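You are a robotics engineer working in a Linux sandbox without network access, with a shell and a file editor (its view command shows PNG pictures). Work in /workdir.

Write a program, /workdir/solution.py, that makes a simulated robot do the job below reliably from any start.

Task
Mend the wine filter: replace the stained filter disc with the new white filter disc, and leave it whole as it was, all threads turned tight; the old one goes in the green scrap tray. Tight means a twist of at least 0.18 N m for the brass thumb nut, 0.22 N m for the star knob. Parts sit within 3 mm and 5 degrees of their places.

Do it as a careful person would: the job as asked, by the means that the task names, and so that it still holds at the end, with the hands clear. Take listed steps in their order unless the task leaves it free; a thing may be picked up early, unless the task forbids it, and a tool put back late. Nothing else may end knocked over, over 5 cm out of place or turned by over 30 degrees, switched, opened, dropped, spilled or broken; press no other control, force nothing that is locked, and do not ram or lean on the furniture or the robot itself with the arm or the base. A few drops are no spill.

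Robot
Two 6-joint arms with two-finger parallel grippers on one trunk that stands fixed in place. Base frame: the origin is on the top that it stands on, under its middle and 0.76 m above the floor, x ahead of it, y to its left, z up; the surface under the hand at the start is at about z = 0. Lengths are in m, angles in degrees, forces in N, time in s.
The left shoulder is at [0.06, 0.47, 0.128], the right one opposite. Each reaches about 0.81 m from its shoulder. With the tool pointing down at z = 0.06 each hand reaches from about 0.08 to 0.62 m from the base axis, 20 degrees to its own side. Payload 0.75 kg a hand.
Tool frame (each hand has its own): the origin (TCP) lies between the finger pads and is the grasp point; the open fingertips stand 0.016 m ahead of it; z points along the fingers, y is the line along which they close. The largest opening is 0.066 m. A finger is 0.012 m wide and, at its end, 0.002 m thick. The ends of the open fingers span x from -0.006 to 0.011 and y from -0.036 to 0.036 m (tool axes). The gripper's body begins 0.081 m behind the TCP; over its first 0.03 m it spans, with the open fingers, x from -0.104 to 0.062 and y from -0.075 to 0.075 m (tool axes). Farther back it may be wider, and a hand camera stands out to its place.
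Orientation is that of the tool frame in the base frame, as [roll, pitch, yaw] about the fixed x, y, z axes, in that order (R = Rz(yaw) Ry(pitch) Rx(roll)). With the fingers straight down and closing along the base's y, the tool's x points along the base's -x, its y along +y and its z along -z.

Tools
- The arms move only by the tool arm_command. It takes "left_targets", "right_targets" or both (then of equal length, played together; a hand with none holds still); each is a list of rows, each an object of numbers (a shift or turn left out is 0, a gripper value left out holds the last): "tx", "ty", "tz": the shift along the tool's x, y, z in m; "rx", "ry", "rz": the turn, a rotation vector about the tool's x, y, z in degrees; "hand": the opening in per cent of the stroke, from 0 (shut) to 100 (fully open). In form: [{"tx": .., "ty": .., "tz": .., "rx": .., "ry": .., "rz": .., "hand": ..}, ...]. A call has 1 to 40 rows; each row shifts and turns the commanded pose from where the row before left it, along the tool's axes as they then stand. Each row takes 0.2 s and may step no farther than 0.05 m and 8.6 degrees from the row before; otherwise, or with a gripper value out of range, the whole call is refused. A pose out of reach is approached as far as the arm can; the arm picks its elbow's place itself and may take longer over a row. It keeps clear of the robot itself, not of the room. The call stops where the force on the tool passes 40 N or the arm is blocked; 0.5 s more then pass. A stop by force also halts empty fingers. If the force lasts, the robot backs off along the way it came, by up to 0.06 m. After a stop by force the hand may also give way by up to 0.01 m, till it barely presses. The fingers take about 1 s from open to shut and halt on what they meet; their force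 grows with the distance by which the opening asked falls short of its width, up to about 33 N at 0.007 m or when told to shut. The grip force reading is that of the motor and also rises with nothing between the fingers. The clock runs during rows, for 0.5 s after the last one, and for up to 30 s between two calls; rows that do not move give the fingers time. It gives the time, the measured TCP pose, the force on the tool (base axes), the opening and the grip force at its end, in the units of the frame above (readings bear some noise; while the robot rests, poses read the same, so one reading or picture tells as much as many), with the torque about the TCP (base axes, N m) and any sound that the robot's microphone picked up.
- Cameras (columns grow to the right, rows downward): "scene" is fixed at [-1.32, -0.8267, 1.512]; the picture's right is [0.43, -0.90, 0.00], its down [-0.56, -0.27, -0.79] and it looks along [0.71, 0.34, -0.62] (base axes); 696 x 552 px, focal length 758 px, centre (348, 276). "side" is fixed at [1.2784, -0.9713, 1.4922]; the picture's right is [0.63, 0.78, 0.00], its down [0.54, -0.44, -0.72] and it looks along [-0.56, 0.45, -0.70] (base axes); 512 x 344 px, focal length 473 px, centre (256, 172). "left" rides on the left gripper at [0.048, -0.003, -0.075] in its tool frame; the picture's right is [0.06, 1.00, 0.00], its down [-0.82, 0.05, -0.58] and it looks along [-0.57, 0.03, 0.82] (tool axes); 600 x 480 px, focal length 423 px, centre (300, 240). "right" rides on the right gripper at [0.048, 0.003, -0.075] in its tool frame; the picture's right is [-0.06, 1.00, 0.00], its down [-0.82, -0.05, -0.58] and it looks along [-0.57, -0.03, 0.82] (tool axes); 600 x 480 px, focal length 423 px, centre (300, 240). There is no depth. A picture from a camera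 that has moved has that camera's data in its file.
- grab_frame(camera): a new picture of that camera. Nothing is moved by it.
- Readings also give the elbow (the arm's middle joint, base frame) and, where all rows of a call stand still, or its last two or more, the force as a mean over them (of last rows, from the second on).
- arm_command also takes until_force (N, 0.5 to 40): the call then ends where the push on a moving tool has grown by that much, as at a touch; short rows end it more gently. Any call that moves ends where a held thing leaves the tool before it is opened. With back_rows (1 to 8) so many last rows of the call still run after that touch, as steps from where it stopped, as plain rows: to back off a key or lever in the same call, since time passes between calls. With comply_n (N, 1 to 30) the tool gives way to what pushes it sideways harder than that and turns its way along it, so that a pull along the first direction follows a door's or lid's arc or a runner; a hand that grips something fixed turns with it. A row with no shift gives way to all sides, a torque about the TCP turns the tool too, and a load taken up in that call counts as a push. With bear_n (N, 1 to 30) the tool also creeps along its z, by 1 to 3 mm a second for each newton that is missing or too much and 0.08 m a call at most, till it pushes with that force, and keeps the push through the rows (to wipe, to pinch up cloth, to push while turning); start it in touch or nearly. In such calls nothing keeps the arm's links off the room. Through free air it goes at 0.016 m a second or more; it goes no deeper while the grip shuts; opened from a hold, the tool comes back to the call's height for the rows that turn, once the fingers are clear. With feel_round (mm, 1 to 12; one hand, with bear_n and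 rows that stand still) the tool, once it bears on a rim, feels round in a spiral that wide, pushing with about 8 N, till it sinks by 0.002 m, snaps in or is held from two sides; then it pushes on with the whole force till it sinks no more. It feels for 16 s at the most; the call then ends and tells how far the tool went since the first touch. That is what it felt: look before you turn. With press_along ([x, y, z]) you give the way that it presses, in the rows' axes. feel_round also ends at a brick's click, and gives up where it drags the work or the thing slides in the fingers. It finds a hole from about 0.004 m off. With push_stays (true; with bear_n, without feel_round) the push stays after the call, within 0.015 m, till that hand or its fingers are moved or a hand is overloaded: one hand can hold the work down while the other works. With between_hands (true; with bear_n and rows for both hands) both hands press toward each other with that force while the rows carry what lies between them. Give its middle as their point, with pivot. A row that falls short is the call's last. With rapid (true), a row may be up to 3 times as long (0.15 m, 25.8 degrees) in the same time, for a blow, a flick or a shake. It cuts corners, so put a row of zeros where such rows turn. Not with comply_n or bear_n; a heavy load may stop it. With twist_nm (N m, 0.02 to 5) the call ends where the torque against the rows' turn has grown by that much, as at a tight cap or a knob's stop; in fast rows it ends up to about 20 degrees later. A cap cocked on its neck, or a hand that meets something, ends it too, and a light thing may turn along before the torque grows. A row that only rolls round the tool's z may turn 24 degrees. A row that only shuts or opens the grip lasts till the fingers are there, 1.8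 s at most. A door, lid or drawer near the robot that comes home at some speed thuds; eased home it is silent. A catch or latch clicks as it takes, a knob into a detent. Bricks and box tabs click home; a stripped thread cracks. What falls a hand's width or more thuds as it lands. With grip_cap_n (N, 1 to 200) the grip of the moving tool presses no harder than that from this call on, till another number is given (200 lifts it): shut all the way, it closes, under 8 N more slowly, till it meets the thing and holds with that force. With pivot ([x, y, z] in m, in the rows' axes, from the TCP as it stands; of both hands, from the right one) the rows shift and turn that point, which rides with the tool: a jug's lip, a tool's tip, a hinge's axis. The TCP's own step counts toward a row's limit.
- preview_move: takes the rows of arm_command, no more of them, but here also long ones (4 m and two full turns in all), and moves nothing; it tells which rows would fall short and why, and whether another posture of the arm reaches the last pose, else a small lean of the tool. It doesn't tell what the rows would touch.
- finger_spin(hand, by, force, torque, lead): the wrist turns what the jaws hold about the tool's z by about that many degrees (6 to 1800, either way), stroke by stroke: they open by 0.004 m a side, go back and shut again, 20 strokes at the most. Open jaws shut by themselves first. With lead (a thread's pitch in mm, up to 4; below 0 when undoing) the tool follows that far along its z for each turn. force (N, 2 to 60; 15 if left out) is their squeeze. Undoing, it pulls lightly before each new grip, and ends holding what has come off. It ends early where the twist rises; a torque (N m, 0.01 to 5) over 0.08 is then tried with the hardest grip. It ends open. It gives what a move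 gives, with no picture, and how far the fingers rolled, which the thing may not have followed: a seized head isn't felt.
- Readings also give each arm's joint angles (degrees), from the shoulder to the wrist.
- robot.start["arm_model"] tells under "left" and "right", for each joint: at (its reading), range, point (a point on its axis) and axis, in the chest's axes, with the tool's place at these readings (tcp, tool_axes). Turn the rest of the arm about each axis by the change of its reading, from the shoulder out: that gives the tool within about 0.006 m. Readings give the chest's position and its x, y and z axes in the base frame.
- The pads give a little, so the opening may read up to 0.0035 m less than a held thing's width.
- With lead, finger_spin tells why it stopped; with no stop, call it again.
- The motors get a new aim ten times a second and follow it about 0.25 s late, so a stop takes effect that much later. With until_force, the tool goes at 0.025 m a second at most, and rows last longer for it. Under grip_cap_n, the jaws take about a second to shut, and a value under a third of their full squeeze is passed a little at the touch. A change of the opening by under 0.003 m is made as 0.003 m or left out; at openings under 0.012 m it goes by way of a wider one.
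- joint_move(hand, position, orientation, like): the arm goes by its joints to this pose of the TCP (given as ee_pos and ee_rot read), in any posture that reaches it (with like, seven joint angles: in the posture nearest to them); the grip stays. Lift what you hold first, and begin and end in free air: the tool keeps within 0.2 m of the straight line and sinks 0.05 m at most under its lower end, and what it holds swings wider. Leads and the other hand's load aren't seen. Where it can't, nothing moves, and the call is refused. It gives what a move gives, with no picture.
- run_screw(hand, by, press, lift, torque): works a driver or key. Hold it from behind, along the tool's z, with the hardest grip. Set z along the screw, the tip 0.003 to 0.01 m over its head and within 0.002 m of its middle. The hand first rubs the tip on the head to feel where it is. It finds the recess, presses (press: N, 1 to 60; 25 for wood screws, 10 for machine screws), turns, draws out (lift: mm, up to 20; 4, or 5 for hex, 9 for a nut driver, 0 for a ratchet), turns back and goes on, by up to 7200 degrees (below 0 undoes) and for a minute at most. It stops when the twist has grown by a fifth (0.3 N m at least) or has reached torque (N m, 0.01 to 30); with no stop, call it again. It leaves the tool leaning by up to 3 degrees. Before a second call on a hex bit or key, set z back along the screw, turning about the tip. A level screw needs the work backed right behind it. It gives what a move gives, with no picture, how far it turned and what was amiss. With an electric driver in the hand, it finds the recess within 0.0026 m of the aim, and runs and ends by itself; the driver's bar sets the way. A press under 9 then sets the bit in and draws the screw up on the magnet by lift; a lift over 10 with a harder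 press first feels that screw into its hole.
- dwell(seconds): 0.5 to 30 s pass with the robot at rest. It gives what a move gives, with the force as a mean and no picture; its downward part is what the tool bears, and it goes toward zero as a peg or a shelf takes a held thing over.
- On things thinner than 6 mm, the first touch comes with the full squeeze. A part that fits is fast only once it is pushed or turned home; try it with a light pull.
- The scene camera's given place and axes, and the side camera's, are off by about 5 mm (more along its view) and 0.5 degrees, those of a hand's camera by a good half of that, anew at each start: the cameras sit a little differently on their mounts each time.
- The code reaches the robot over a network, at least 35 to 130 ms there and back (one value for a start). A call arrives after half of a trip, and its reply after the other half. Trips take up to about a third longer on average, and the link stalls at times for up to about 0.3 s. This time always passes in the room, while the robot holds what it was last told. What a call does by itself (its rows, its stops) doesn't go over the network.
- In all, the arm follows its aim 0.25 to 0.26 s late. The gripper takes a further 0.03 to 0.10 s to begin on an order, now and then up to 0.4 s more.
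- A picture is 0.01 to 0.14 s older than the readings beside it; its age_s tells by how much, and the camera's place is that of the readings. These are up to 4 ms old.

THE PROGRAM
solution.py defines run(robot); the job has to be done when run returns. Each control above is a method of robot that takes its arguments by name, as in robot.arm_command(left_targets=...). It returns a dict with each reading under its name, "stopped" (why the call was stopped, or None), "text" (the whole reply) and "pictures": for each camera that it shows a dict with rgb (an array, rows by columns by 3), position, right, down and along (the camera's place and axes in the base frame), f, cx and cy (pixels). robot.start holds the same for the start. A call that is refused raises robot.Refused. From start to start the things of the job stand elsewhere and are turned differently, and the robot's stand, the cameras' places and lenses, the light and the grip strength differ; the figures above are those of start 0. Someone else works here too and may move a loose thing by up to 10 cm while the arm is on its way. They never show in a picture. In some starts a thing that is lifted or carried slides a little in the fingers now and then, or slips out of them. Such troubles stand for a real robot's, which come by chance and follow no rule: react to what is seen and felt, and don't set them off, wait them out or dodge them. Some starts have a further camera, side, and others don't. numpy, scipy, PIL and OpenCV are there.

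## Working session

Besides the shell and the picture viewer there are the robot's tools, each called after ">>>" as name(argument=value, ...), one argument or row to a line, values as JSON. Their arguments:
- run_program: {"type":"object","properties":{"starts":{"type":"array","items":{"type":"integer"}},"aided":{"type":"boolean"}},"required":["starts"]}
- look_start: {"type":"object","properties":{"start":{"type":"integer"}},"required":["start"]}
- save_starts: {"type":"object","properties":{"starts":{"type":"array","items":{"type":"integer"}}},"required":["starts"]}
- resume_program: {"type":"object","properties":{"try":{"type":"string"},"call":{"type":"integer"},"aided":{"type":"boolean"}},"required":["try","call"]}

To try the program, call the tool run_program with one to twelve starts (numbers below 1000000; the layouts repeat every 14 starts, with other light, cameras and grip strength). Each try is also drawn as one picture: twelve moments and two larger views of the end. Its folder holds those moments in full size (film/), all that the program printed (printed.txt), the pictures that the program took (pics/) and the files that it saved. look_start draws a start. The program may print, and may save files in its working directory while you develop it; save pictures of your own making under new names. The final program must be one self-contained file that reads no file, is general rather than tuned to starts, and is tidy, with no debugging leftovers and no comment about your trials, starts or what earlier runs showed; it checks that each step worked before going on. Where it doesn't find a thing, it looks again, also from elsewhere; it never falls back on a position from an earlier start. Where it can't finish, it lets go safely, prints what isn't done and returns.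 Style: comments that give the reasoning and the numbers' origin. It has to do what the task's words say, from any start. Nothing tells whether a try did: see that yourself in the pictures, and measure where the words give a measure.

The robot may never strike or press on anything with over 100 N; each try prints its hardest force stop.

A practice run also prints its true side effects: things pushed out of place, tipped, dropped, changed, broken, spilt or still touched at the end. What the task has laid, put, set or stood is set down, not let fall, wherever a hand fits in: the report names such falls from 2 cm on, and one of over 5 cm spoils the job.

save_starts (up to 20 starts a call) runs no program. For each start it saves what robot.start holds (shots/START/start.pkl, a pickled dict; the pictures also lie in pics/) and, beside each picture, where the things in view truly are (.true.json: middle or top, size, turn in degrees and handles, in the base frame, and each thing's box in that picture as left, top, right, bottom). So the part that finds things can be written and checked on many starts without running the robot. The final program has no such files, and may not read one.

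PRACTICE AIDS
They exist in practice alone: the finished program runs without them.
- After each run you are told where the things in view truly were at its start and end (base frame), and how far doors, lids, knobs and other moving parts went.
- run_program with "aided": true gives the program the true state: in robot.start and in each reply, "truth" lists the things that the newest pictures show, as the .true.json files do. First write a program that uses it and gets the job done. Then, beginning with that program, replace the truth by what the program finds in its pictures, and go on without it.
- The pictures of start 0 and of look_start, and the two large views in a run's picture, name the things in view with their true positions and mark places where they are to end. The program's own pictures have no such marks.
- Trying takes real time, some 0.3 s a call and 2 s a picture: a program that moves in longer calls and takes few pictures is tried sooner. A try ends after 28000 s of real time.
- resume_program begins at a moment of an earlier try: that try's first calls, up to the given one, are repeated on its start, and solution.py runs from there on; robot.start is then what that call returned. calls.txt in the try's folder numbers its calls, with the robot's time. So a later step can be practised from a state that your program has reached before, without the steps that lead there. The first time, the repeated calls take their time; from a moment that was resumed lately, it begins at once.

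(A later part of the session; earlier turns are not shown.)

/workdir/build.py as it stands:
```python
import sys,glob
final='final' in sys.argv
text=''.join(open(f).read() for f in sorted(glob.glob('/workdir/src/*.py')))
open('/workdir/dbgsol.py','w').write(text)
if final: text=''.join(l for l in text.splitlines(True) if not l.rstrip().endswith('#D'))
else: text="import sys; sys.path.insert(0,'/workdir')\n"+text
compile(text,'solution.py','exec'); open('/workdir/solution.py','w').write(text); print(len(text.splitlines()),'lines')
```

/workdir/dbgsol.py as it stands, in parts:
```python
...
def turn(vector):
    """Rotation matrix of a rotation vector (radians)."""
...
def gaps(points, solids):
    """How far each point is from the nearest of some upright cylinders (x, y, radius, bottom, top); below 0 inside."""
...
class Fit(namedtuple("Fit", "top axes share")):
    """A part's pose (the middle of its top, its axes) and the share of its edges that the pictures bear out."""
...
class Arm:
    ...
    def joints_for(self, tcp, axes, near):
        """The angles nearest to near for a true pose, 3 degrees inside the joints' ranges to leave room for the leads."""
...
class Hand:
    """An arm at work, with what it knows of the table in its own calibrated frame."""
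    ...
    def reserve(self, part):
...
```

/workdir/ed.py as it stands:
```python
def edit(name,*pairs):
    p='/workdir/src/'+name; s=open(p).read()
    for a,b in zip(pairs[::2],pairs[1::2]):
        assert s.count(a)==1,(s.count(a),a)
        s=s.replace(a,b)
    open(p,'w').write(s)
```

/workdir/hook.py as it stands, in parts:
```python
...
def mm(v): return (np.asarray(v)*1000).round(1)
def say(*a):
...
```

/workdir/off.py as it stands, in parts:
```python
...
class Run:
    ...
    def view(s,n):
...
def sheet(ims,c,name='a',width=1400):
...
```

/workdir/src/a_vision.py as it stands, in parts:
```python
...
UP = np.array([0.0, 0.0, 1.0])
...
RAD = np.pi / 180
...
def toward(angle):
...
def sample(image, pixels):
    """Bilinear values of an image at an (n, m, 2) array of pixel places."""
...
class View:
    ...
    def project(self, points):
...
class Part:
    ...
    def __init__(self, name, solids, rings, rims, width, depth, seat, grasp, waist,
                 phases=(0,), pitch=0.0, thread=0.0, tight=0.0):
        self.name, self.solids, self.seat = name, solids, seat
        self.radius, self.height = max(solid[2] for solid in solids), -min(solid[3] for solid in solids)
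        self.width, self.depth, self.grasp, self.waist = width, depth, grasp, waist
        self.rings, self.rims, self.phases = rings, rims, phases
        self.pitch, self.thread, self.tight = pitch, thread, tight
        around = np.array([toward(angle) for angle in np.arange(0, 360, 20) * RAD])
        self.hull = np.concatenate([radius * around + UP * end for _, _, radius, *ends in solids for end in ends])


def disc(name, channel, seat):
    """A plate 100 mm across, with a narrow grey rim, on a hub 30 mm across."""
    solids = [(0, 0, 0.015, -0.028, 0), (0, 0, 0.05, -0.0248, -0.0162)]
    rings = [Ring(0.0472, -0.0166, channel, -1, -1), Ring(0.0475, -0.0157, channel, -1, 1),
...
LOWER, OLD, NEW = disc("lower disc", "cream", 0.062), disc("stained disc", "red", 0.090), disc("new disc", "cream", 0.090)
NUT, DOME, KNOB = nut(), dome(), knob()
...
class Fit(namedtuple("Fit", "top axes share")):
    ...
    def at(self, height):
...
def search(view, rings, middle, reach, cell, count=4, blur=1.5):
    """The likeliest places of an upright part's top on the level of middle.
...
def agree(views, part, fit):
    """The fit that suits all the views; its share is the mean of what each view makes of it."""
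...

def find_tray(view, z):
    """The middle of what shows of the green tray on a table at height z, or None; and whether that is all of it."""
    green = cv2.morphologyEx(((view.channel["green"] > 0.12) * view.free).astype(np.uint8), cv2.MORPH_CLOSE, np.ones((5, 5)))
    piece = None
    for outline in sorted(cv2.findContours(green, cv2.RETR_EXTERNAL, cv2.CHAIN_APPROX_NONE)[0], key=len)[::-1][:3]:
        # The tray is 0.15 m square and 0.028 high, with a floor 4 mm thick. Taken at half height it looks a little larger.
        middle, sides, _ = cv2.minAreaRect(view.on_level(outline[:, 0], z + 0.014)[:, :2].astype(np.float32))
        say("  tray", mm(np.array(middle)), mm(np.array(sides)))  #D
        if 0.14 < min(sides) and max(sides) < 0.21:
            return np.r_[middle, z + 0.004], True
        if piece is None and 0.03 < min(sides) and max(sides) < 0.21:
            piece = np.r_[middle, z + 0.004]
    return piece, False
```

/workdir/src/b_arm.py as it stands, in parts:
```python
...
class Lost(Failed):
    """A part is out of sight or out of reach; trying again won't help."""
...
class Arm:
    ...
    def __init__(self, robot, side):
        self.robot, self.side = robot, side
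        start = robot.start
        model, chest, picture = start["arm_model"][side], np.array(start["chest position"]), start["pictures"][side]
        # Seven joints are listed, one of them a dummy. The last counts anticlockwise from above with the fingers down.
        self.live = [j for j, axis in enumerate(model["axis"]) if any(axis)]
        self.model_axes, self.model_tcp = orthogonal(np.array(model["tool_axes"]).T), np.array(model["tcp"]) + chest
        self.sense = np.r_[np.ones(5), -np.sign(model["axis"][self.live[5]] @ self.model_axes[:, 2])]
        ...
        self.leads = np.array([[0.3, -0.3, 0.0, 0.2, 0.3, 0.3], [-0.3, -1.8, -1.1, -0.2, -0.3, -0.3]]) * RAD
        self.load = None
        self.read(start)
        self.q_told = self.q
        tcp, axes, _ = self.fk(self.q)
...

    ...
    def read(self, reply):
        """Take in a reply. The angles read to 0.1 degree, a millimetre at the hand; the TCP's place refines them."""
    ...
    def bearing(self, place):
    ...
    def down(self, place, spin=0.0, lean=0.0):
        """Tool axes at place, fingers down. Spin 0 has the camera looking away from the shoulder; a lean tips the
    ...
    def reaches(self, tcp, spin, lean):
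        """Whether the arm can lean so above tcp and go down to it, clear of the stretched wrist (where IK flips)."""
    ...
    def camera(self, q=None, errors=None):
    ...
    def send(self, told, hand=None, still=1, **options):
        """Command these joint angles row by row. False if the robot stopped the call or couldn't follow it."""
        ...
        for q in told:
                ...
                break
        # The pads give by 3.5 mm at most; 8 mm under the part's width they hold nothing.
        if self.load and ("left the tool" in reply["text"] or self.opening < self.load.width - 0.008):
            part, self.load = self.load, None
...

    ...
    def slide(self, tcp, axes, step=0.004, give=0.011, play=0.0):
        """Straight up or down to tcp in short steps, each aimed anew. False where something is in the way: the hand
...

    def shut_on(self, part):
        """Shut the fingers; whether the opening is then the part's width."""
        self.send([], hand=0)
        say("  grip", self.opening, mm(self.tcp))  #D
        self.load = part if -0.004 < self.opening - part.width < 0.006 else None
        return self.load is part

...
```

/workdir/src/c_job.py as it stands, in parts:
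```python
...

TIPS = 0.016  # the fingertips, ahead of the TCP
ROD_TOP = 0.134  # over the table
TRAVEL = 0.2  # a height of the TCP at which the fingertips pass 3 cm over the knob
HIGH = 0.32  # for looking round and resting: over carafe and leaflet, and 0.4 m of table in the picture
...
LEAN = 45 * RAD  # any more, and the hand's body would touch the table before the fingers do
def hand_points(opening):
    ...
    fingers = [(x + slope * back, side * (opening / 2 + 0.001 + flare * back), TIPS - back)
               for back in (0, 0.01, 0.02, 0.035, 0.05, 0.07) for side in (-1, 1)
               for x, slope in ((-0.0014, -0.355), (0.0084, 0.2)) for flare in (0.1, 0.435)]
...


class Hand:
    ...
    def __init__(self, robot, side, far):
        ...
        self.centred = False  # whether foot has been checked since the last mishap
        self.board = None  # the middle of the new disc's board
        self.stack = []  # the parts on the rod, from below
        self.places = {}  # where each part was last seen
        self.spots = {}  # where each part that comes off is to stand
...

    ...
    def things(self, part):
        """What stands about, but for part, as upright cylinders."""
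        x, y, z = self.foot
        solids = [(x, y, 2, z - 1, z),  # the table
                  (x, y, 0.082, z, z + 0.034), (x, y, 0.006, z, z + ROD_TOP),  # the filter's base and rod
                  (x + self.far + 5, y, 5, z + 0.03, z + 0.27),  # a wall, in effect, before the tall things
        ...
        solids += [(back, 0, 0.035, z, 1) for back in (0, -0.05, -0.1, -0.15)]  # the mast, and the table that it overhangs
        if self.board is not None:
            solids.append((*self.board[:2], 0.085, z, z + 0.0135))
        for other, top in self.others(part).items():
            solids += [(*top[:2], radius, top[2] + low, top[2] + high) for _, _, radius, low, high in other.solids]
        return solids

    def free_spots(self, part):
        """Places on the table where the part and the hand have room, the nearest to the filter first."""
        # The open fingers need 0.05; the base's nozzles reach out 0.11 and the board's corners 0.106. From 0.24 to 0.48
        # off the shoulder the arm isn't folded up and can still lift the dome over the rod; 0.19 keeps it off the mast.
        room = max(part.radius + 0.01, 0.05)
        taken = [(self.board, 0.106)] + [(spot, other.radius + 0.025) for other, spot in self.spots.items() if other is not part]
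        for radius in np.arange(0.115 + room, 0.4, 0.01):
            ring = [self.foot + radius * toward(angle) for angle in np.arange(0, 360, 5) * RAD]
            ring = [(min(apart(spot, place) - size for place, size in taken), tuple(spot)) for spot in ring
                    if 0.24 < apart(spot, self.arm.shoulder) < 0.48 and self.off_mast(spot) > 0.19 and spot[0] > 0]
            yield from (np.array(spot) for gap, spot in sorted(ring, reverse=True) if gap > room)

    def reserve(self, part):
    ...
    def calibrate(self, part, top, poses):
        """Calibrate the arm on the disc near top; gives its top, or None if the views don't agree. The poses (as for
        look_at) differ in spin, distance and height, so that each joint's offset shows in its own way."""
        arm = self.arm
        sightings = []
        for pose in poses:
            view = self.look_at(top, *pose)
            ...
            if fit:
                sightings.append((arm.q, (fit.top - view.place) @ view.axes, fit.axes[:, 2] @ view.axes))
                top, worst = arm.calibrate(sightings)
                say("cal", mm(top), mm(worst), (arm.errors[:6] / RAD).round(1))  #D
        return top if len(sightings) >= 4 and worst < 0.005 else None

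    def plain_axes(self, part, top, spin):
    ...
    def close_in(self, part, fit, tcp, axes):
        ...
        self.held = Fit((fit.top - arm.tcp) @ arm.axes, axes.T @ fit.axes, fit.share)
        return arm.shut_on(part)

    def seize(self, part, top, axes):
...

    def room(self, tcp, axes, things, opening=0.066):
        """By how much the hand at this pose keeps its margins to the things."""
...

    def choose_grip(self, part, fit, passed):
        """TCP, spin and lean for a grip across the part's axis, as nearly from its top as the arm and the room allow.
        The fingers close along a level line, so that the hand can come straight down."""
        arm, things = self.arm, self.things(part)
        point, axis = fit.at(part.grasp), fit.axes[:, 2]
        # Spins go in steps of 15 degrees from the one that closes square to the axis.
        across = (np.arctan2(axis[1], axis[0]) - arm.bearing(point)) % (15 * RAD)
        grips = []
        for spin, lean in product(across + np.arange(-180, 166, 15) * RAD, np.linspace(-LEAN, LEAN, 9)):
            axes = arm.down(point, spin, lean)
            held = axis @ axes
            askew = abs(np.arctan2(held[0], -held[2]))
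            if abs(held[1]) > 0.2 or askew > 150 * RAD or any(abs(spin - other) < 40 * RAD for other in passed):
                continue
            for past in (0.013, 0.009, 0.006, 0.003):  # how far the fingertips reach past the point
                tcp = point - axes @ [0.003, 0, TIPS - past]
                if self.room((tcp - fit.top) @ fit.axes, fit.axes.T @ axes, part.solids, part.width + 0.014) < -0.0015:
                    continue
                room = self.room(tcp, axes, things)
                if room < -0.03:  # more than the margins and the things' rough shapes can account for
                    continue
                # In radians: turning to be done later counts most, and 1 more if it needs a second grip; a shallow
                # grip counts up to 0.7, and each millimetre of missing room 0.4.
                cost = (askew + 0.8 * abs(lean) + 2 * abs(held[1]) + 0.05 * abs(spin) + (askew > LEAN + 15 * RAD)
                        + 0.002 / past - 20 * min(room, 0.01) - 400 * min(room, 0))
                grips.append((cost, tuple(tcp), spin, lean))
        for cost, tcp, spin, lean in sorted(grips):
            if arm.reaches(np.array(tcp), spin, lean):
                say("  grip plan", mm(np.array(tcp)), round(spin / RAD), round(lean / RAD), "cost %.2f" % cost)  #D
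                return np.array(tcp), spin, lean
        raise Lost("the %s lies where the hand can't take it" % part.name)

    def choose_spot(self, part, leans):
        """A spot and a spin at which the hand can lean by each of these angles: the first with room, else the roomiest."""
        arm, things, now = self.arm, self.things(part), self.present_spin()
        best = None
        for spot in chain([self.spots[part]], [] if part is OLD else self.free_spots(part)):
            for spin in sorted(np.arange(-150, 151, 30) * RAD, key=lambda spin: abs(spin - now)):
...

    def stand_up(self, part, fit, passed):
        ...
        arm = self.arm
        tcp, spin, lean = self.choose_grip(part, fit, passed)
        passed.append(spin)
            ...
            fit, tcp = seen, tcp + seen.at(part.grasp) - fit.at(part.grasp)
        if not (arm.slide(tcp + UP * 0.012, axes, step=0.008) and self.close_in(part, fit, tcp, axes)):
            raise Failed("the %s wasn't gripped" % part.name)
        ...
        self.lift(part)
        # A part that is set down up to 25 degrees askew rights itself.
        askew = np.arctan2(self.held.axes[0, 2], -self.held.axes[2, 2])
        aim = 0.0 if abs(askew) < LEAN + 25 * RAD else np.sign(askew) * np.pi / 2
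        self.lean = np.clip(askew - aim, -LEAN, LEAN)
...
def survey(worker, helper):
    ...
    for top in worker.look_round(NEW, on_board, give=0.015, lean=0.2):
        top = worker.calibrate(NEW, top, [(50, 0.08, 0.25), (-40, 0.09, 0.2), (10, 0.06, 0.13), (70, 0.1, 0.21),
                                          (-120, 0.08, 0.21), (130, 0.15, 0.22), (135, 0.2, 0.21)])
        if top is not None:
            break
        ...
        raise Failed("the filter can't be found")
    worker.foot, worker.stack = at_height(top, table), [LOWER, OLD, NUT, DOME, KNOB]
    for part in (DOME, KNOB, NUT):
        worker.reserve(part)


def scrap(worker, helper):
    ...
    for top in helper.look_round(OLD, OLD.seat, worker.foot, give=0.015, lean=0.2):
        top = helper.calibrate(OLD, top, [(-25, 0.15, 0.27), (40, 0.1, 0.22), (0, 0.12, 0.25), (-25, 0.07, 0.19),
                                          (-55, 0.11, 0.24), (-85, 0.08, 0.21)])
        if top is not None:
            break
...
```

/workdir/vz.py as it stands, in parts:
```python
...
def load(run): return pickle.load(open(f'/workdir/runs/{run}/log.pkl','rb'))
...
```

```bash
cd /workdir && grep -E "^[0-9]+ [0-9]+ # " runs/047_start70/dbg.txt | cut -c1-60 | head -50; cat pv.py
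```

```text
7 7 # lookouts  white (145, 43, 48) t0 y-90.0; white (170, 2
10 10 # look_at  
13 15 # look_at  fruit bowl (455, 503, 36) t0 y-180.0; apple
16 19 # look_at  
20 24 # look_at  
23 30 # look_at  
26 36 # look_at  
29 40 # look_at  
31 42 # hover star knob 
34 46 # hover star knob 
39 50 # seize star knob 
53 70 # seize star knob knob (145, 43, 141) t0 y-127.0
65 89 # seize star knob knob (145, 43, 142) t0 y-159.0
79 109 # seize star knob knob (145, 43, 143) t0 y170.0
92 129 # seize star knob knob (145, 43, 144) t0 y139.0
105 149 # seize star knob knob (145, 43, 145) t0 y108.0
118 168 # seize star knob knob (145, 43, 146) t0 y76.0
128 185 # in_hand star knob knob (18, 190, 56) t1 y13.0
139 196 # hover star knob knob (18, 192, 14) t0 y13.0
143 203 # hover dome 
148 207 # seize dome 
159 220 # in_hand dome dome (331, 77, 86) t0 y-67.0
170 230 # hover dome dome (330, 75, 48) t0 y-67.0
174 237 # hover thumb nut 
179 241 # seize thumb nut 
194 262 # seize thumb nut nut (145, 43, 99) t0 y-129.0
210 284 # seize thumb nut nut (145, 43, 101) t0 y-163.0
226 306 # seize thumb nut nut (145, 43, 102) t0 y165.0
242 329 # seize thumb nut white (145, 44, 48) t0 y-90.0; nut
255 348 # seize thumb nut nut (145, 43, 105) t0 y103.0
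271 371 # seize thumb nut nut (145, 43, 107) t0 y73.0
283 390 # in_hand thumb nut nut (324, 224, 48) t1 y66.0
294 400 # hover thumb nut nut (324, 223, 8) t0 y66.0
300 412 # look_at  
303 416 # look_at  
305 417 # look_at  
308 421 # look_at  
310 423 # look_at  
314 430 # lookouts  
316 433 # hover stained disc 
320 436 # seize stained disc 
332 451 # in_hand stained disc white (144, 44, 48) t0 y-90.0
343 461 # hover stained disc stained (223, -203, 18) t0 y-11
346 465 # look_at  
349 472 # hover lower disc 
352 477 # hover new disc 
357 481 # seize new disc 
366 492 # in_hand new disc white (144, 44, 162) t0 y-105.0; 
382 507 # in_hand new disc white (144, 43, 48) t0 y-90.0; wh
387 512 # hover new disc 
# pv.py COLS RUN:START:n1,n2,tagpart ...   -> v/a.png
from off import *
ims=[]
for a in sys.argv[2:]:
    run,start,keys=a.split(':'); R=Run(int(run),start or None)
    for v in R.views:
        if any((k==str(v[2]) if k.isdigit() else k in v[0]) for k in keys.split(',')):
            im=R.rgb(v[2],v[1]).copy(); cv2.putText(im,'%s %s %d'%(start,v[0],v[2]),(5,25),0,0.8,(255,0,0),2); ims.append(im)
sheet(ims,int(sys.argv[1]))
```

```bash
cd /workdir && cat > t_noz.py <<'E'
from off import *
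R=Run(47,70)
last=[v for v in R.views if v[2]==34][0][4]
foot=None
import re
for l in open(R.dir+'/dbg.txt'):
    m=re.search(r'find star knob \[(.*?)\]',l)
    if m and l.startswith('34 '): foot=np.array(m.group(1).split(),float)/1000-UP*0.153
print(foot)
ims=[]
for k,v in enumerate(R.views):
    if v[1]=='left' and v[2]<34: R.views[k]=v[:4]+(last,)+v[5:]
for n in (7,10,13,16,20,23,26,29,31,139,294,349):
    v=R.view(n); im=v.raw.copy()
    for z,col in ((0.012,(255,0,0)),(0.022,(0,255,0))):
        for s in (-1,1):
            for r in (0.08,0.09,0.1,0.1075):
                p=v.project(foot+[0,s*r,z]); cv2.circle(im,tuple(np.round(p).astype(int)),1,col,-1)
    ims.append(im)
sheet(ims,4,width=1800)
E
python3 t_noz.py
```

```text
[ 0.14    0.0431 -0.0001]
```

View /workdir/v/a.png

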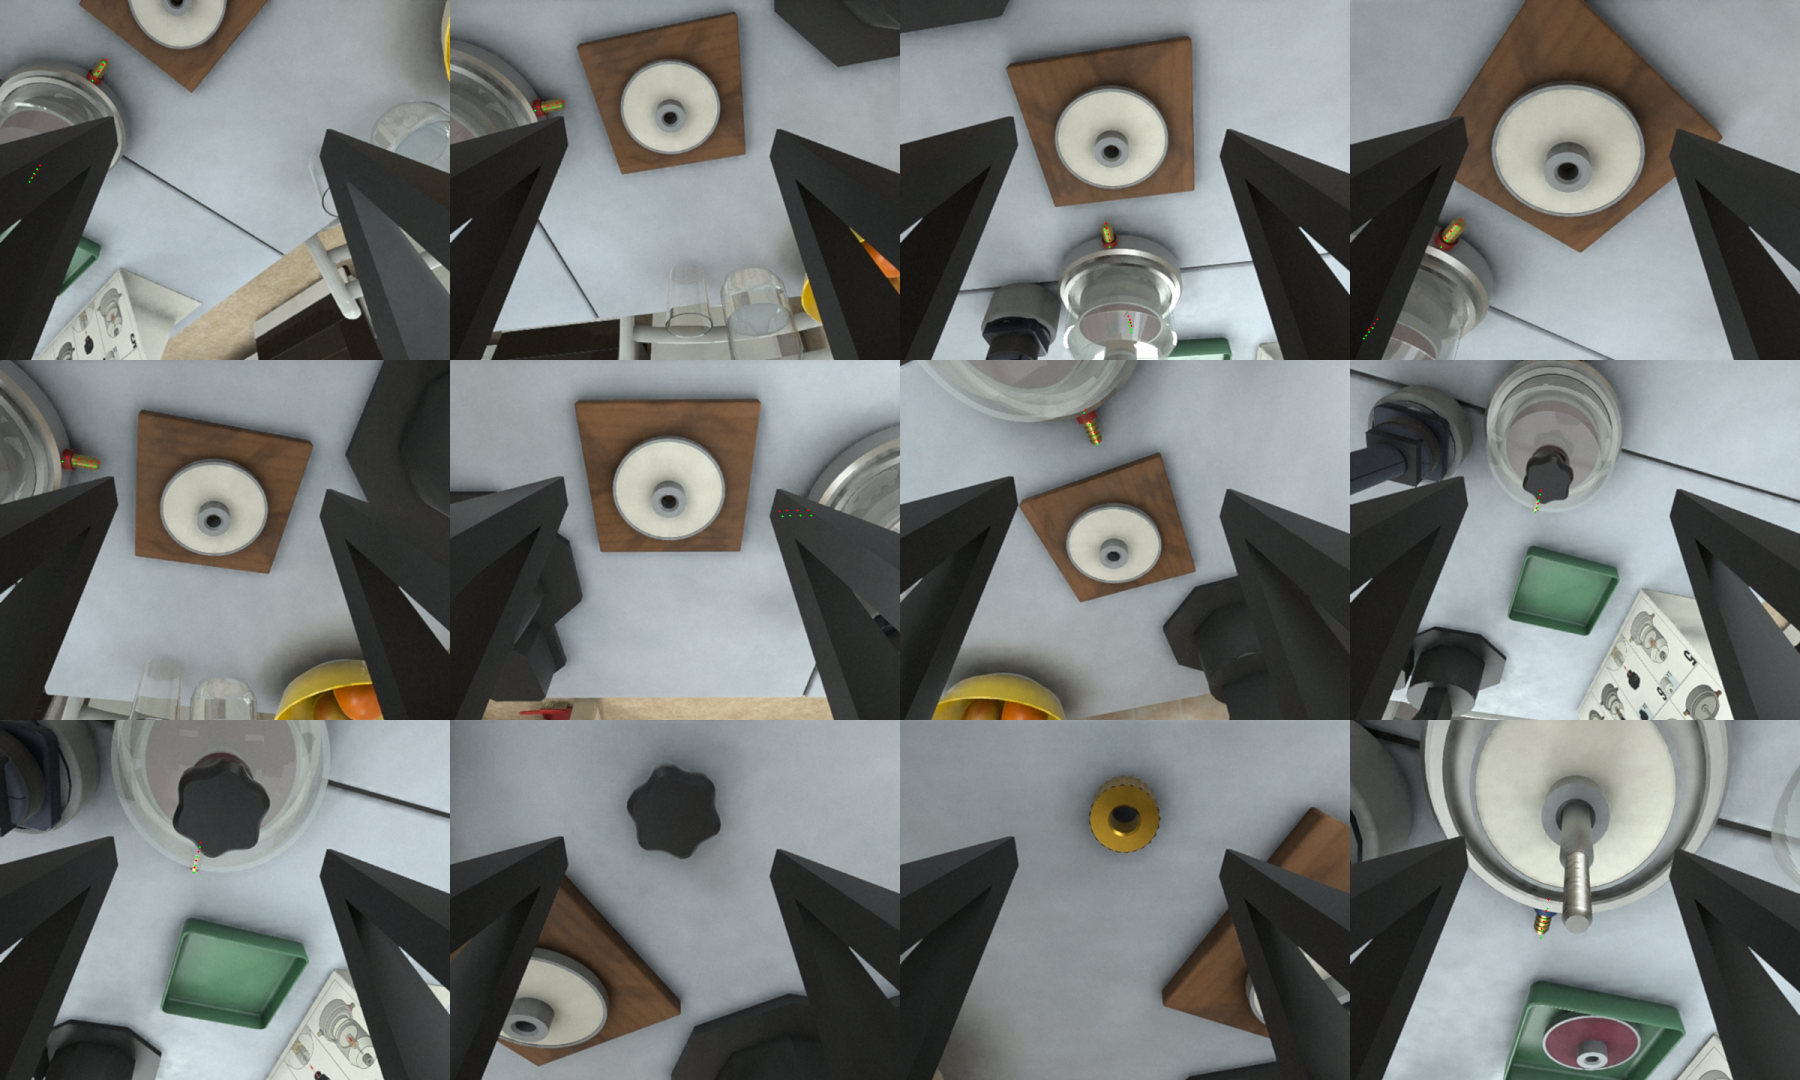

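```bash
cd /workdir && python3 - <<'E'
from ed import edit
edit('a_vision.py',
'''        self.hull = np.concatenate([radius * around + UP * end for _, _, radius, *ends in solids for end in ends])
''','''        self.hull = np.concatenate([radius * around + UP * end for _, _, radius, *ends in solids for end in ends])

    def span(self, axis):
        """The opening that is read while it is held with this axis in the tool frame: across, or else by its ends."""
        return self.width if abs(axis[1]) < 0.7 else self.height - 0.002
''',
'''def find_tray(view, z):
''','''def find_heading(views, middle, radius, yellow, arms):
    """The direction of one of the evenly spaced arms by which a thing that is so yellow reaches out past radius."""
    angles, total = np.arange(360) * RAD, 0
    circle = middle + radius * np.array([toward(angle) for angle in angles])
    for view in views:
        pixels = view.project(circle)[None]
        total += ((sample(view.channel["yellow"], pixels) > yellow) * sample(view.free, pixels))[0] @ np.exp(1j * arms * angles)
    say("  heading", arms, round(np.angle(total) / arms / RAD, 1), round(abs(total)))  #D
    return np.angle(total) / arms


def find_tray(view, z):
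''')
edit('b_arm.py',
'''        self.load = None
        self.read(start)
''','''        self.load, self.span = None, 0.0  # the held part, and the opening that goes with it
        self.read(start)
''',
'''self.opening < self.load.width - 0.008):''','''self.opening < self.span - 0.008):''',
'''    def shut_on(self, part):
        """Shut the fingers; whether the opening is then the part's width."""
''','''    def shut_on(self, part, span):
        """Shut the fingers; whether the opening is then the part's span."""
''',
'''        self.load = part if -0.004 < self.opening - part.width < 0.006 else None
''','''        self.load, self.span = part if -0.004 < self.opening - span < 0.006 else None, span
''',
'''        # The pads give by 3.5 mm at most; 8 mm under the part's width they hold nothing.''',
'''        # The pads give by 3.5 mm at most; 8 mm under the part's span they hold nothing.''')
edit('c_job.py',
'''TIPS = 0.016  # the fingertips, ahead of the TCP
''','''TIPS = 0.016  # the fingertips, ahead of the TCP
OPEN = 0.066  # the fingers' largest opening
''',
'''for back in (0, 0.01, 0.02, 0.035, 0.05, 0.07)''','''for back in (0, 0.005, 0.01, 0.02, 0.035, 0.05, 0.07)''',
'''        self.board = None  # the middle of the new disc's board
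''','''        self.board = None  # the middle of the new disc's board
        self.fixtures = []  # that board and the filter's nozzles, as cylinders
''',
'''        if self.board is not None:
            solids.append((*self.board[:2], 0.085, z, z + 0.0135))
''','',
'''top[2] + high) for _, _, radius, low, high in other.solids]
        return solids
''','''top[2] + high) for _, _, radius, low, high in other.solids]
        return solids + self.fixtures

    def map_fixtures(self, views):
        """See how the board and the base are turned: a fallen part tends to come to rest against them. The board is
        0.15 square and 0.0135 thick, and of wood; the two brass nozzles, 0.016 up, reach out from 0.08 to 0.108."""
        z = self.foot[2]
        corner = find_heading(views, self.board + UP * 0.0135, 0.09, 0.2, 4)
        nozzle = find_heading(views, self.foot + UP * 0.016, 0.097, 0.45, 2)
        # Circles that touch two of the board's edges fill it to within 2 mm; the peg for the disc is in its middle.
        circles = [(self.board + (0.075 - radius) * 2 ** 0.5 * toward(corner + k * np.pi / 2), radius + 0.001, 0.0135)
                   for radius in (0.075, 0.045, 0.024, 0.01) for k in range(4)] + [(self.board, 0.006, 0.03)]
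        circles += [(self.foot + side * out * toward(nozzle), 0.007, 0.023) for side in (-1, 1) for out in (0.086, 0.094, 0.102)]
        self.fixtures = [(*middle[:2], radius, z, z + height) for middle, radius, height in circles]
''',
'''        """Calibrate the arm on the disc near top; gives its top, or None if the views don't agree. The poses (as for
        look_at) differ in spin, distance and height, so that each joint's offset shows in its own way."""
        arm = self.arm
        sightings = []
''','''        """Calibrate the arm on the disc near top; gives its top, or None if the views don't agree, and those views.
        The poses (as for look_at) differ in spin, distance and height, so that each joint's offset shows in its own way."""
        arm = self.arm
        views, sightings = [], []
''',
'''            if fit:
                sightings.append(''','''            if fit:
                views.append(view)
                sightings.append(''',
'''        return top if len(sightings) >= 4 and worst < 0.005 else None
''','''        for view, (q, _, _) in zip(views, sightings):
            view.place, view.axes = arm.camera(q)
        return top if len(sightings) >= 4 and worst < 0.005 else None, views
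''',
'''        return arm.shut_on(part)
''','''        return arm.shut_on(part, part.span(self.held.axes[:, 2]))
''',
'''things, opening=0.066):''','''things, opening=OPEN):''',
'''        top = worker.calibrate(NEW, top, [(50, 0.08, 0.25), (-40, 0.09, 0.2), (10, 0.06, 0.13), (70, 0.1, 0.21),
                                          (-120, 0.08, 0.21), (130, 0.15, 0.22), (135, 0.2, 0.21)])
''','''        top, views = worker.calibrate(NEW, top, [(50, 0.08, 0.25), (-40, 0.09, 0.2), (10, 0.06, 0.13), (70, 0.1, 0.21),
                                                 (-120, 0.08, 0.21), (130, 0.15, 0.22), (135, 0.2, 0.21)])
''',
'''[LOWER, OLD, NUT, DOME, KNOB]
    for part''','''[LOWER, OLD, NUT, DOME, KNOB]
    worker.map_fixtures(views)
    for part''',
'''        top = helper.calibrate(OLD, top, [(-25, 0.15, 0.27), (40, 0.1, 0.22), (0, 0.12, 0.25), (-25, 0.07, 0.19),
                                          (-55, 0.11, 0.24), (-85, 0.08, 0.21)])
''','''        top, _ = helper.calibrate(OLD, top, [(-25, 0.15, 0.27), (40, 0.1, 0.22), (0, 0.12, 0.25), (-25, 0.07, 0.19),
                                             (-55, 0.11, 0.24), (-85, 0.08, 0.21)])
''')
s=open('src/c_job.py').read()
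a=s.index('    def choose_grip(');b=s.index('    def choose_spot(')
s=s[:a]+'''    def choose_grip(self, part, fit, passed):
        """TCP, spin, lean and opening for a grip across the part's axis, as nearly from its top as the arm and the room
        allow. The fingers close along a level line, so that the hand can come straight down. Where the part lies against
        something, they open by no more than 7 mm a side, or take it by its ends."""
        arm, things, axis = self.arm, self.things(part), fit.axes[:, 2]
        # Spins go in steps of 15 degrees from the one that closes square to the axis. The shutting fingers turn a part
        # that is one such step off, or two when they meet its flat ends.
        across = (np.arctan2(axis[1], axis[0]) - arm.bearing(fit.at(part.grasp))) % (15 * RAD)
        grips = []
        for spin, lean in product(across + np.arange(-180, 166, 15) * RAD, np.linspace(-LEAN, LEAN, 9)):
            axes = arm.down(fit.at(part.grasp), spin, lean)
            held = axis @ axes
            span, askew = part.span(held), np.arccos(np.clip(-held[2], -1, 1))
            point, skew, most = ((fit.at(part.grasp), abs(held[1]), 0.27) if span == part.width else
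                                 (fit.at(-part.height / 2), np.hypot(held[0], held[2]), 0.51))
            if skew > most or askew > 150 * RAD or span + 0.014 > OPEN:
                continue
            # In radians: turning to be done later counts most, and 1 more if it needs a second grip; a like grip that
            # has failed counts 1.5, a shallow one up to 0.7, a narrow opening 0.15, and each millimetre of missing room 0.4.
            cost = (askew + 0.8 * abs(lean) + 2 * skew + 0.05 * abs(spin) + (askew > LEAN + 15 * RAD)
                    + 1.5 * sum(abs(spin - other) < 40 * RAD for other in passed))
            for past in (0.013, 0.009, 0.006, 0.003):  # how far the fingertips reach past the point
                tcp = point - axes @ [0.003, 0, TIPS - past]
                if self.room((tcp - fit.top) @ fit.axes, fit.axes.T @ axes, part.solids, span + 0.014) < -0.0015:
                    continue
                for opening in (OPEN, span + 0.014):
                    room = self.room(tcp, axes, things, opening)
                    if room > -0.03:  # the margins and the things' rough shapes can't account for more
                        grips.append((cost + 0.002 / past + 0.15 * (opening < OPEN) - 20 * min(room, 0.01) - 400 * min(room, 0),
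                                      tuple(tcp), spin, lean, opening))
        for cost, tcp, spin, lean, opening in sorted(grips):
            if arm.reaches(np.array(tcp), spin, lean):
                say("  grip plan", mm(np.array(tcp)), round(spin / RAD), round(lean / RAD), "open", mm(opening), "held", (axis @ arm.down(np.array(tcp), spin, lean)).round(2), "room", mm(self.room(np.array(tcp), arm.down(np.array(tcp), spin, lean), things, opening)), "cost %.2f" % cost)  #D
                return np.array(tcp), spin, lean, opening
        raise Lost("the %s lies where the hand can't take it" % part.name)

'''+s[b:]
open('src/c_job.py','w').write(s)
edit('c_job.py',
'''        tcp, spin, lean = self.choose_grip(part, fit, passed)''','''        tcp, spin, lean, opening = self.choose_grip(part, fit, passed)''',
'''        if not (arm.slide(tcp + UP * 0.012, axes, step=0.008) and''','''        arm.send([], hand=100 * opening / OPEN)
        if not (arm.slide(tcp + UP * 0.012, axes, step=0.008) and''',
'''        # A part that is set down up to 25 degrees askew rights itself.
        askew = np.arctan2(self.held.axes[0, 2], -self.held.axes[2, 2])
''','''        # A part that is set down up to 25 degrees askew rights itself. One held by its ends is set down as it lay.
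        askew = np.arctan2(self.held.axes[0, 2], -self.held.axes[2, 2]) if arm.span == part.width else lean
''')
E
python3 build.py; cp old/final_048.py /tmp/keep.py; cat > t_head.py <<'E'
from off import *
import re
hook.VERBOSE=True
for st in range(70,82):
    R=Run(47,st)
    hov=[v for v in R.views if v[0].startswith('hover')][0]; last=hov[4]
    top=None
    for l in open(R.dir+'/dbg.txt'):
        m=re.search(r' cal \[(.*?)\]',l)
        if m: top=np.array(m.group(1).split(),float)/1000
        m=re.search(r'find star knob \[(.*?)\]',l)
        if m and l.startswith('%d '%hov[2]): foot=np.array(m.group(1).split(),float)/1000; break
    foot[2]=top[2]-0.042; board=top-UP*0.042
    ns=[v[2] for v in R.views if v[0].startswith('look_at') and v[2]<hov[2]][:-1]
    for k,v in enumerate(R.views):
        if v[2] in ns: R.views[k]=v[:4]+(last,)+v[5:]
    views=[R.view(n) for n in ns]
    print(st,len(views),'board dir %.1f'%(np.arctan2(*(board-foot)[1::-1])/RAD-83.4))
    find_heading(views,board+UP*0.0135,0.09,0.2,4); find_heading(views,foot+UP*0.016,0.097,0.45,2)
    v=views[1]
    print('   yellow wood',sample(v.channel['yellow'],v.project(board+UP*.0135+np.array([[[.06,.06,0],[-.06,.06,0],[.06,-.06,0],[-.06,-.06,0]]]))).round(2),'disc',sample(v.channel['yellow'],v.project(board+UP*.025+np.array([[[.03,0,0],[-.03,0,0]]]))).round(2),'brass',sample(v.channel['yellow'],v.project(foot+UP*.016+np.array([[[0,.097,0]]]))).round(2))
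E
python3 t_head.py | grep -v marks
```

```text
1565 lines
70 6 board dir -0.2
  heading 4 -44.9 396
  heading 2 90.0 25
   yellow wood [[0.29 0.26 0.24 0.22]] disc [[0.09 0.09]] brass [[0.54]]
71 7 board dir 0.5
  heading 4 -44.5 455
  heading 2 -89.2 26
   yellow wood [[0.27 0.28 0.26 0.21]] disc [[0.09 0.09]] brass [[0.55]]
72 7 board dir -0.1
  heading 4 -44.9 463
  heading 2 90.0 22
   yellow wood [[0.31 0.28 0.28 0.22]] disc [[0.09 0.09]] brass [[0.56]]
73 7 board dir -0.0
  heading 4 44.9 455
  heading 2 -89.7 22
   yellow wood [[0.31 0.27 0.27 0.23]] disc [[0.1 0.1]] brass [[0.57]]
74 7 board dir -0.1
  heading 4 44.8 458
  heading 2 90.0 20
   yellow wood [[0.29 0.26 0.26 0.21]] disc [[0.09 0.09]] brass [[0.55]]
75 7 board dir 0.1
  heading 4 44.9 447
  heading 2 90.0 25
   yellow wood [[0.29 0.26 0.25 0.21]] disc [[0.1  0.09]] brass [[0.54]]
76 6 board dir -0.4
  heading 4 44.8 391
  heading 2 89.9 24
   yellow wood [[0.28 0.26 0.25 0.22]] disc [[0.08 0.09]] brass [[0.56]]
77 7 board dir -0.0
  heading 4 45.0 443
  heading 2 90.0 20
   yellow wood [[0.28 0.27 0.26 0.21]] disc [[0.1 0.1]] brass [[0.55]]
78 7 board dir 0.1
  heading 4 45.0 444
  heading 2 -89.8 21
   yellow wood [[0.29 0.25 0.27 0.21]] disc [[0.09 0.09]] brass [[0.53]]
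79 6 board dir -0.0
  heading 4 -44.9 382
  heading 2 -89.6 29
   yellow wood [[0.3  0.26 0.27 0.22]] disc [[0.09 0.08]] brass [[0.55]]
80 7 board dir -0.1
  heading 4 44.9 457
  heading 2 89.9 26
   yellow wood [[0.29 0.27 0.26 0.21]] disc [[0.1  0.09]] brass [[0.54]]
81 7 board dir -0.0
  heading 4 -45.0 449
  heading 2 -89.9 21
   yellow wood [[0.3  0.27 0.27 0.22]] disc [[0.1 0.1]] brass [[0.55]]
```

```bash
cd /workdir; python3 - <<'E'
from ed import edit
edit('c_job.py','0.09, 0.2, 4)','0.09, 0.16, 4)','0.097, 0.45, 2)','0.097, 0.42, 2)',
'''        z = self.foot[2]
        corner =''','''        z = self.foot[2]
        # In the yellow channel the white disc reads 0.09, the wood 0.2 to 0.3, and brass 0.55.
        corner =''')
E
python3 build.py; cat > t_tight.py <<'E'
import pickle,sys,time
import dbgsol as S
from dbgsol import *
import hook
hook.VERBOSE=True
class R: start=pickle.load(open('/workdir/shots/1/start.pkl','rb'))
h=Hand(R,'left',.29); h.foot=np.array([.245,-.007,0]); h.board=h.foot+[.025,.215,0]; h.stack=[LOWER,NEW]
S.find_heading=lambda v,m,r,y,arms: np.pi/4 if arms==4 else np.pi/2
h.map_fixtures([])
for p in (DOME,KNOB,NUT): h.reserve(p)
h.places[KNOB]=h.spots[KNOB]+UP*.027; h.places[DOME]=h.spots[DOME]+UP*.096
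print({p.name:mm(s) for p,s in h.spots.items()})
def lying(c,a,tilt=90):
    axes=turn(toward((a+90)*RAD)*tilt*RAD); z=-(NUT.hull@axes.T+0.0075*axes[:,2])[:,2].min()
    return Fit(np.r_[c,z]+axes[:,2]*.0075,axes,1)
cases=[('101',[.252,.117],a) for a in (65,90,115,245,270,295)]+[('board edge',[.29,.117],a) for a in (0,180,20,45)]+[('base',[.245+.096,-.007],a) for a in (90,270)]+[('base',[.245-.068,.061],a) for a in (45,225)]+[('base face',[.245+.063,.056],a) for a in (45,225)]+[('corner',[.266,.088],a) for a in (0,90,135,180)]+[('free',[.4,.3],a) for a in (0,90,200)]
for name,c,a in cases:
    fit=lying(c,a)
    h.arm.q=h.arm.joints_for(np.array([.2,.2,.2]),h.arm.down(np.array([.2,.2,.2])),h.arm.q)
    t=time.time(); print(name,c,a,'gap',mm(gaps(fit.top+NUT.hull@fit.axes.T,h.things(NUT)[1:]).min()),end='')
    try: h.choose_grip(NUT,fit,[])
    except Failed as e: print(e)
print(time.time()-t)
t=time.time(); h.choose_grip(NUT,Fit(np.array([.27,.115,.015]),np.eye(3),1),[]); print(time.time()-t)
E
python3 t_tight.py
```

```text
1566 lines
marks left 116 [ 3.9 -1.3 -3.6]
{'dome': array([ 92. , 175.3,   0. ]), 'star knob': array([425.3, 173.3,   0. ]), 'thumb nut': array([412.5, 283.1,   0. ])}
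101 [0.252, 0.117] 65 gap 1.9  grip plan [251.7 116.2  19.5] -54 -34 open 42.6 held [ 0.83 -0.   -0.56] room -0.7 cost 2.09
101 [0.252, 0.117] 90 gap 7.5  grip plan [252.  116.2  19.3] -29 -34 open 66.0 held [ 0.83 -0.   -0.56] room 0.4 cost 1.62
101 [0.252, 0.117] 115 gap 2.3  grip plan [252.3 115.4  19.3] -19 -22 open 66.0 held [ 0.89 -0.26 -0.37] room 0.3 cost 3.19
101 [0.252, 0.117] 245 gap 1.7  grip plan [252.4 117.9  25.7] 126 -11 open 42.6 held [ 0.98  0.   -0.2 ] room 0.0 cost 3.14
101 [0.252, 0.117] 270 gap 7.5  grip plan [252.  114.   22.2] -29 0 open 66.0 held [-1.  0. -0.] room 4.6 cost 2.72
101 [0.252, 0.117] 295 gap 2.1  grip plan [253.3 114.3  25.3] -4 0 open 42.6 held [-1.  0. -0.] room -0.4 cost 3.23
board edge [0.29, 0.117] 0 gap -0.1  grip plan [290.  114.   18.4] -33 0 open 66.0 held [ 0.  1. -0.] room 1.4 cost 2.73
board edge [0.29, 0.117] 180 gap -0.1  grip plan [290.  114.   18.4] -33 0 open 66.0 held [-0. -1. -0.] room 1.4 cost 2.73
board edge [0.29, 0.117] 20 gap -0.8  grip plan [291.  114.2  18.4] -13 0 open 27.0 held [0. 1. 0.] room 0.4 cost 2.88
board edge [0.29, 0.117] 45 gap 0.6  grip plan [292.1 114.9  25.3] 12 0 open 27.0 held [-0.  1. -0.] room -0.4 cost 3.24
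base [0.34099999999999997, -0.007] 90 gap -1.1  grip plan [344.   -7.   22.2] 60 0 open 66.0 held [-0.  1. -0.] room 5.2 cost 2.74
base [0.34099999999999997, -0.007] 270 gap -1.1  grip plan [344.   -7.   22.2] 60 0 open 66.0 held [ 0. -1. -0.] room 5.2 cost 2.74
base [0.177, 0.061] 45 gap -0.8  grip plan [174.9  63.1  22.3] -151 0 open 66.0 held [-0. -1. -0.] room 5.3 cost 2.82
base [0.177, 0.061] 225 gap -0.8  grip plan [174.9  63.1  22.3] -151 0 open 66.0 held [ 0.  1. -0.] room 5.3 cost 2.82
base face [0.308, 0.056] 45 gap -0.4  grip plan [308.   56.   19.6] -76 -45 open 66.0 held [ 0.71  0.   -0.71] room 1.0 cost 1.61
base face [0.308, 0.056] 225 gap -0.4  grip plan [310.1  58.1  18.3] 104 0 open 66.0 held [ 1.    0.01 -0.  ] room 0.5 cost 2.80
corner [0.266, 0.088] 0 gap -1.0  grip plan [266.   91.   18.4] 152 0 open 66.0 held [ 0. -1. -0.] room 0.6 cost 2.85
corner [0.266, 0.088] 90 gap -1.4  grip plan [266.   88.   19.4] -28 -45 open 66.0 held [ 0.71  0.   -0.71] room 0.7 cost 1.58
corner [0.266, 0.088] 135 gap -1.7  grip plan [267.8  91.1  17.7] 122 11 open 66.0 held [-0.26  0.96 -0.05] room 0.7 cost 3.44
corner [0.266, 0.088] 180 gap -1.0  grip plan [266.   91.   18.4] 152 0 open 66.0 held [-0.  1. -0.] room 0.6 cost 2.85
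free [0.4, 0.3] 0 gap 47.7  grip plan [403.  300.   22.4] 27 0 open 66.0 held [-1. -0. -0.] room 5.4 cost 2.71
free [0.4, 0.3] 90 gap 42.3  grip plan [400.  300.   19.4] -63 -45 open 66.0 held [ 0.71  0.   -0.71] room 1.2 cost 1.60
free [0.4, 0.3] 200 gap 51.9  grip plan [400.  300.   19.6] 47 -45 open 66.0 held [ 0.71 -0.   -0.71] room 1.4 cost 1.58
0.285799503326416
  grip plan [270.  112.   17.5] -31 0 open 66.0 held [ 0.  0. -1.] room 0.5 cost 0.35
0.427595853805542
```

```bash
cd /workdir && python3 - <<'E'
from ed import edit
edit('c_job.py',
'''                for opening in (OPEN, span + 0.014):
                    room = self.room(tcp, axes, things, opening)
                    if room > -0.03:  # the margins and the things' rough shapes can't account for more
                        grips.append((cost + 0.002 / past + 0.15 * (opening < OPEN) - 20 * min(room, 0.01) - 400 * min(room, 0),
                                      tuple(tcp), spin, lean, opening))
''','''                opening = OPEN if self.room(tcp, axes, things) > 0.008 else span + 0.014
                beside = self.room(tcp, axes, things, opening)
                lack = -min(beside, self.room(tcp, axes, [table], opening), 0)
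                if lack < 0.03:  # the margins and the things' rough shapes can't account for more
                    grips.append((cost + 0.002 / past - 40 * min(beside, 0.008) + 400 * lack, tuple(tcp), spin, lean, opening))
''',
'''        arm, things, axis = self.arm, self.things(part), fit.axes[:, 2]
''','''        arm, (table, *things), axis = self.arm, self.things(part), fit.axes[:, 2]
''',
'''            # has failed counts 1.5, a shallow one up to 0.7, a narrow opening 0.15, and each millimetre of missing room 0.4.''',
'''            # has failed counts 1.5, a shallow one up to 0.7, a close shave 0.3, and each millimetre of missing room 0.4.''',
'''        """What stands about, but for part, as upright cylinders."""''','''        """The table and what stands on it, but for part, as upright cylinders."""''',
'''        solids = [(x, y, 2, z - 1, z),  # the table
''','''        solids = [(x, y, 2, z - 1, z),
''')
E
python3 build.py; python3 t_tight.py
```

```text
1566 lines
marks left 116 [ 3.9 -1.3 -3.6]
{'dome': array([ 92. , 175.3,   0. ]), 'star knob': array([425.3, 173.3,   0. ]), 'thumb nut': array([412.5, 283.1,   0. ])}
101 [0.252, 0.117] 65 gap 1.9  grip plan [251.7 116.2  19.5] -54 -34 open 42.6 held [ 0.83 -0.   -0.56] room -0.7 cost 1.96
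101 [0.252, 0.117] 90 gap 7.5  grip plan [252.  118.4  22.7] -29 -34 open 42.6 held [ 0.83  0.   -0.56] room 3.6 cost 1.56
101 [0.252, 0.117] 115 gap 2.3  grip plan [252.3 115.4  19.3] -19 -22 open 42.6 held [ 0.89 -0.26 -0.37] room 2.7 cost 3.09
101 [0.252, 0.117] 245 gap 1.7  grip plan [252.4 117.9  25.7] 126 -11 open 42.6 held [ 0.98  0.   -0.2 ] room 0.0 cost 2.99
101 [0.252, 0.117] 270 gap 7.5  grip plan [252.  120.   18.2] 151 0 open 42.6 held [ 1.  0. -0.] room 5.6 cost 2.63
101 [0.252, 0.117] 295 gap 2.1  grip plan [253.3 114.3  25.3] -4 0 open 42.6 held [-1.  0. -0.] room -0.4 cost 3.09
board edge [0.29, 0.117] 0 gap -0.1  grip plan [290.  114.   22.4] -33 0 open 27.0 held [ 0.  1. -0.] room 5.7 cost 2.59
board edge [0.29, 0.117] 180 gap -0.1  grip plan [290.  114.   22.4] -33 0 open 27.0 held [-0. -1. -0.] room 5.7 cost 2.59
board edge [0.29, 0.117] 20 gap -0.8  grip plan [291.  114.2  18.4] -13 0 open 27.0 held [0. 1. 0.] room 0.4 cost 2.72
board edge [0.29, 0.117] 45 gap 0.6  grip plan [292.1 114.9  25.3] 12 0 open 27.0 held [-0.  1. -0.] room -0.4 cost 3.09
base [0.34099999999999997, -0.007] 90 gap -1.1  grip plan [344.5  -7.   17.5] 60 11 open 66.0 held [-0.01  1.   -0.  ] room 10.7 cost 2.61
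base [0.34099999999999997, -0.007] 270 gap -1.1  grip plan [344.5  -7.   17.5] 60 11 open 66.0 held [ 0.01 -1.    0.  ] room 10.7 cost 2.61
base [0.177, 0.061] 45 gap -0.8  grip plan [174.9  63.1  22.3] -151 0 open 27.0 held [-0. -1. -0.] room 4.2 cost 2.75
base [0.177, 0.061] 225 gap -0.8  grip plan [174.9  63.1  22.3] -151 0 open 27.0 held [ 0.  1. -0.] room 4.2 cost 2.75
base face [0.308, 0.056] 45 gap -0.4  grip plan [309.   57.   22.8] -76 -34 open 42.6 held [ 0.83  0.   -0.56] room 0.4 cost 1.72
base face [0.308, 0.056] 225 gap -0.4  grip plan [310.1  58.1  18.3] 104 0 open 42.6 held [ 1.    0.01 -0.  ] room -0.9 cost 3.12
corner [0.266, 0.088] 0 gap -1.0  grip plan [266.   85.   28.4] -28 0 open 27.0 held [ 0.  1. -0.] room -3.9 cost 4.97
corner [0.266, 0.088] 90 gap -1.4  grip plan [266.   88.   19.4] -28 -45 open 42.6 held [ 0.71  0.   -0.71] room -6.2 cost 4.34
corner [0.266, 0.088] 135 gap -1.7  grip plan [271.   93.   26.7] -73 -45 open 27.0 held [ 0.01 -1.   -0.01] room -0.9 cost 4.34
corner [0.266, 0.088] 180 gap -1.0  grip plan [266.   85.   28.4] -28 0 open 27.0 held [-0. -1. -0.] room -3.9 cost 4.97
free [0.4, 0.3] 0 gap 47.7  grip plan [403.  300.   18.4] 27 0 open 66.0 held [-1. -0. -0.] room 19.4 cost 2.43
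free [0.4, 0.3] 90 gap 42.3  grip plan [400.  300.   19.4] -63 -45 open 66.0 held [ 0.71  0.   -0.71] room 19.6 cost 1.30
free [0.4, 0.3] 200 gap 51.9  grip plan [400.8 300.3  19.6] 47 -34 open 66.0 held [ 0.83  0.   -0.56] room 19.5 cost 1.33
0.3483588695526123
  grip plan [269.2 112.1  17.5] -46 0 open 42.6 held [ 0.  0. -1.] room 0.8 cost 0.34
0.5226473808288574
```

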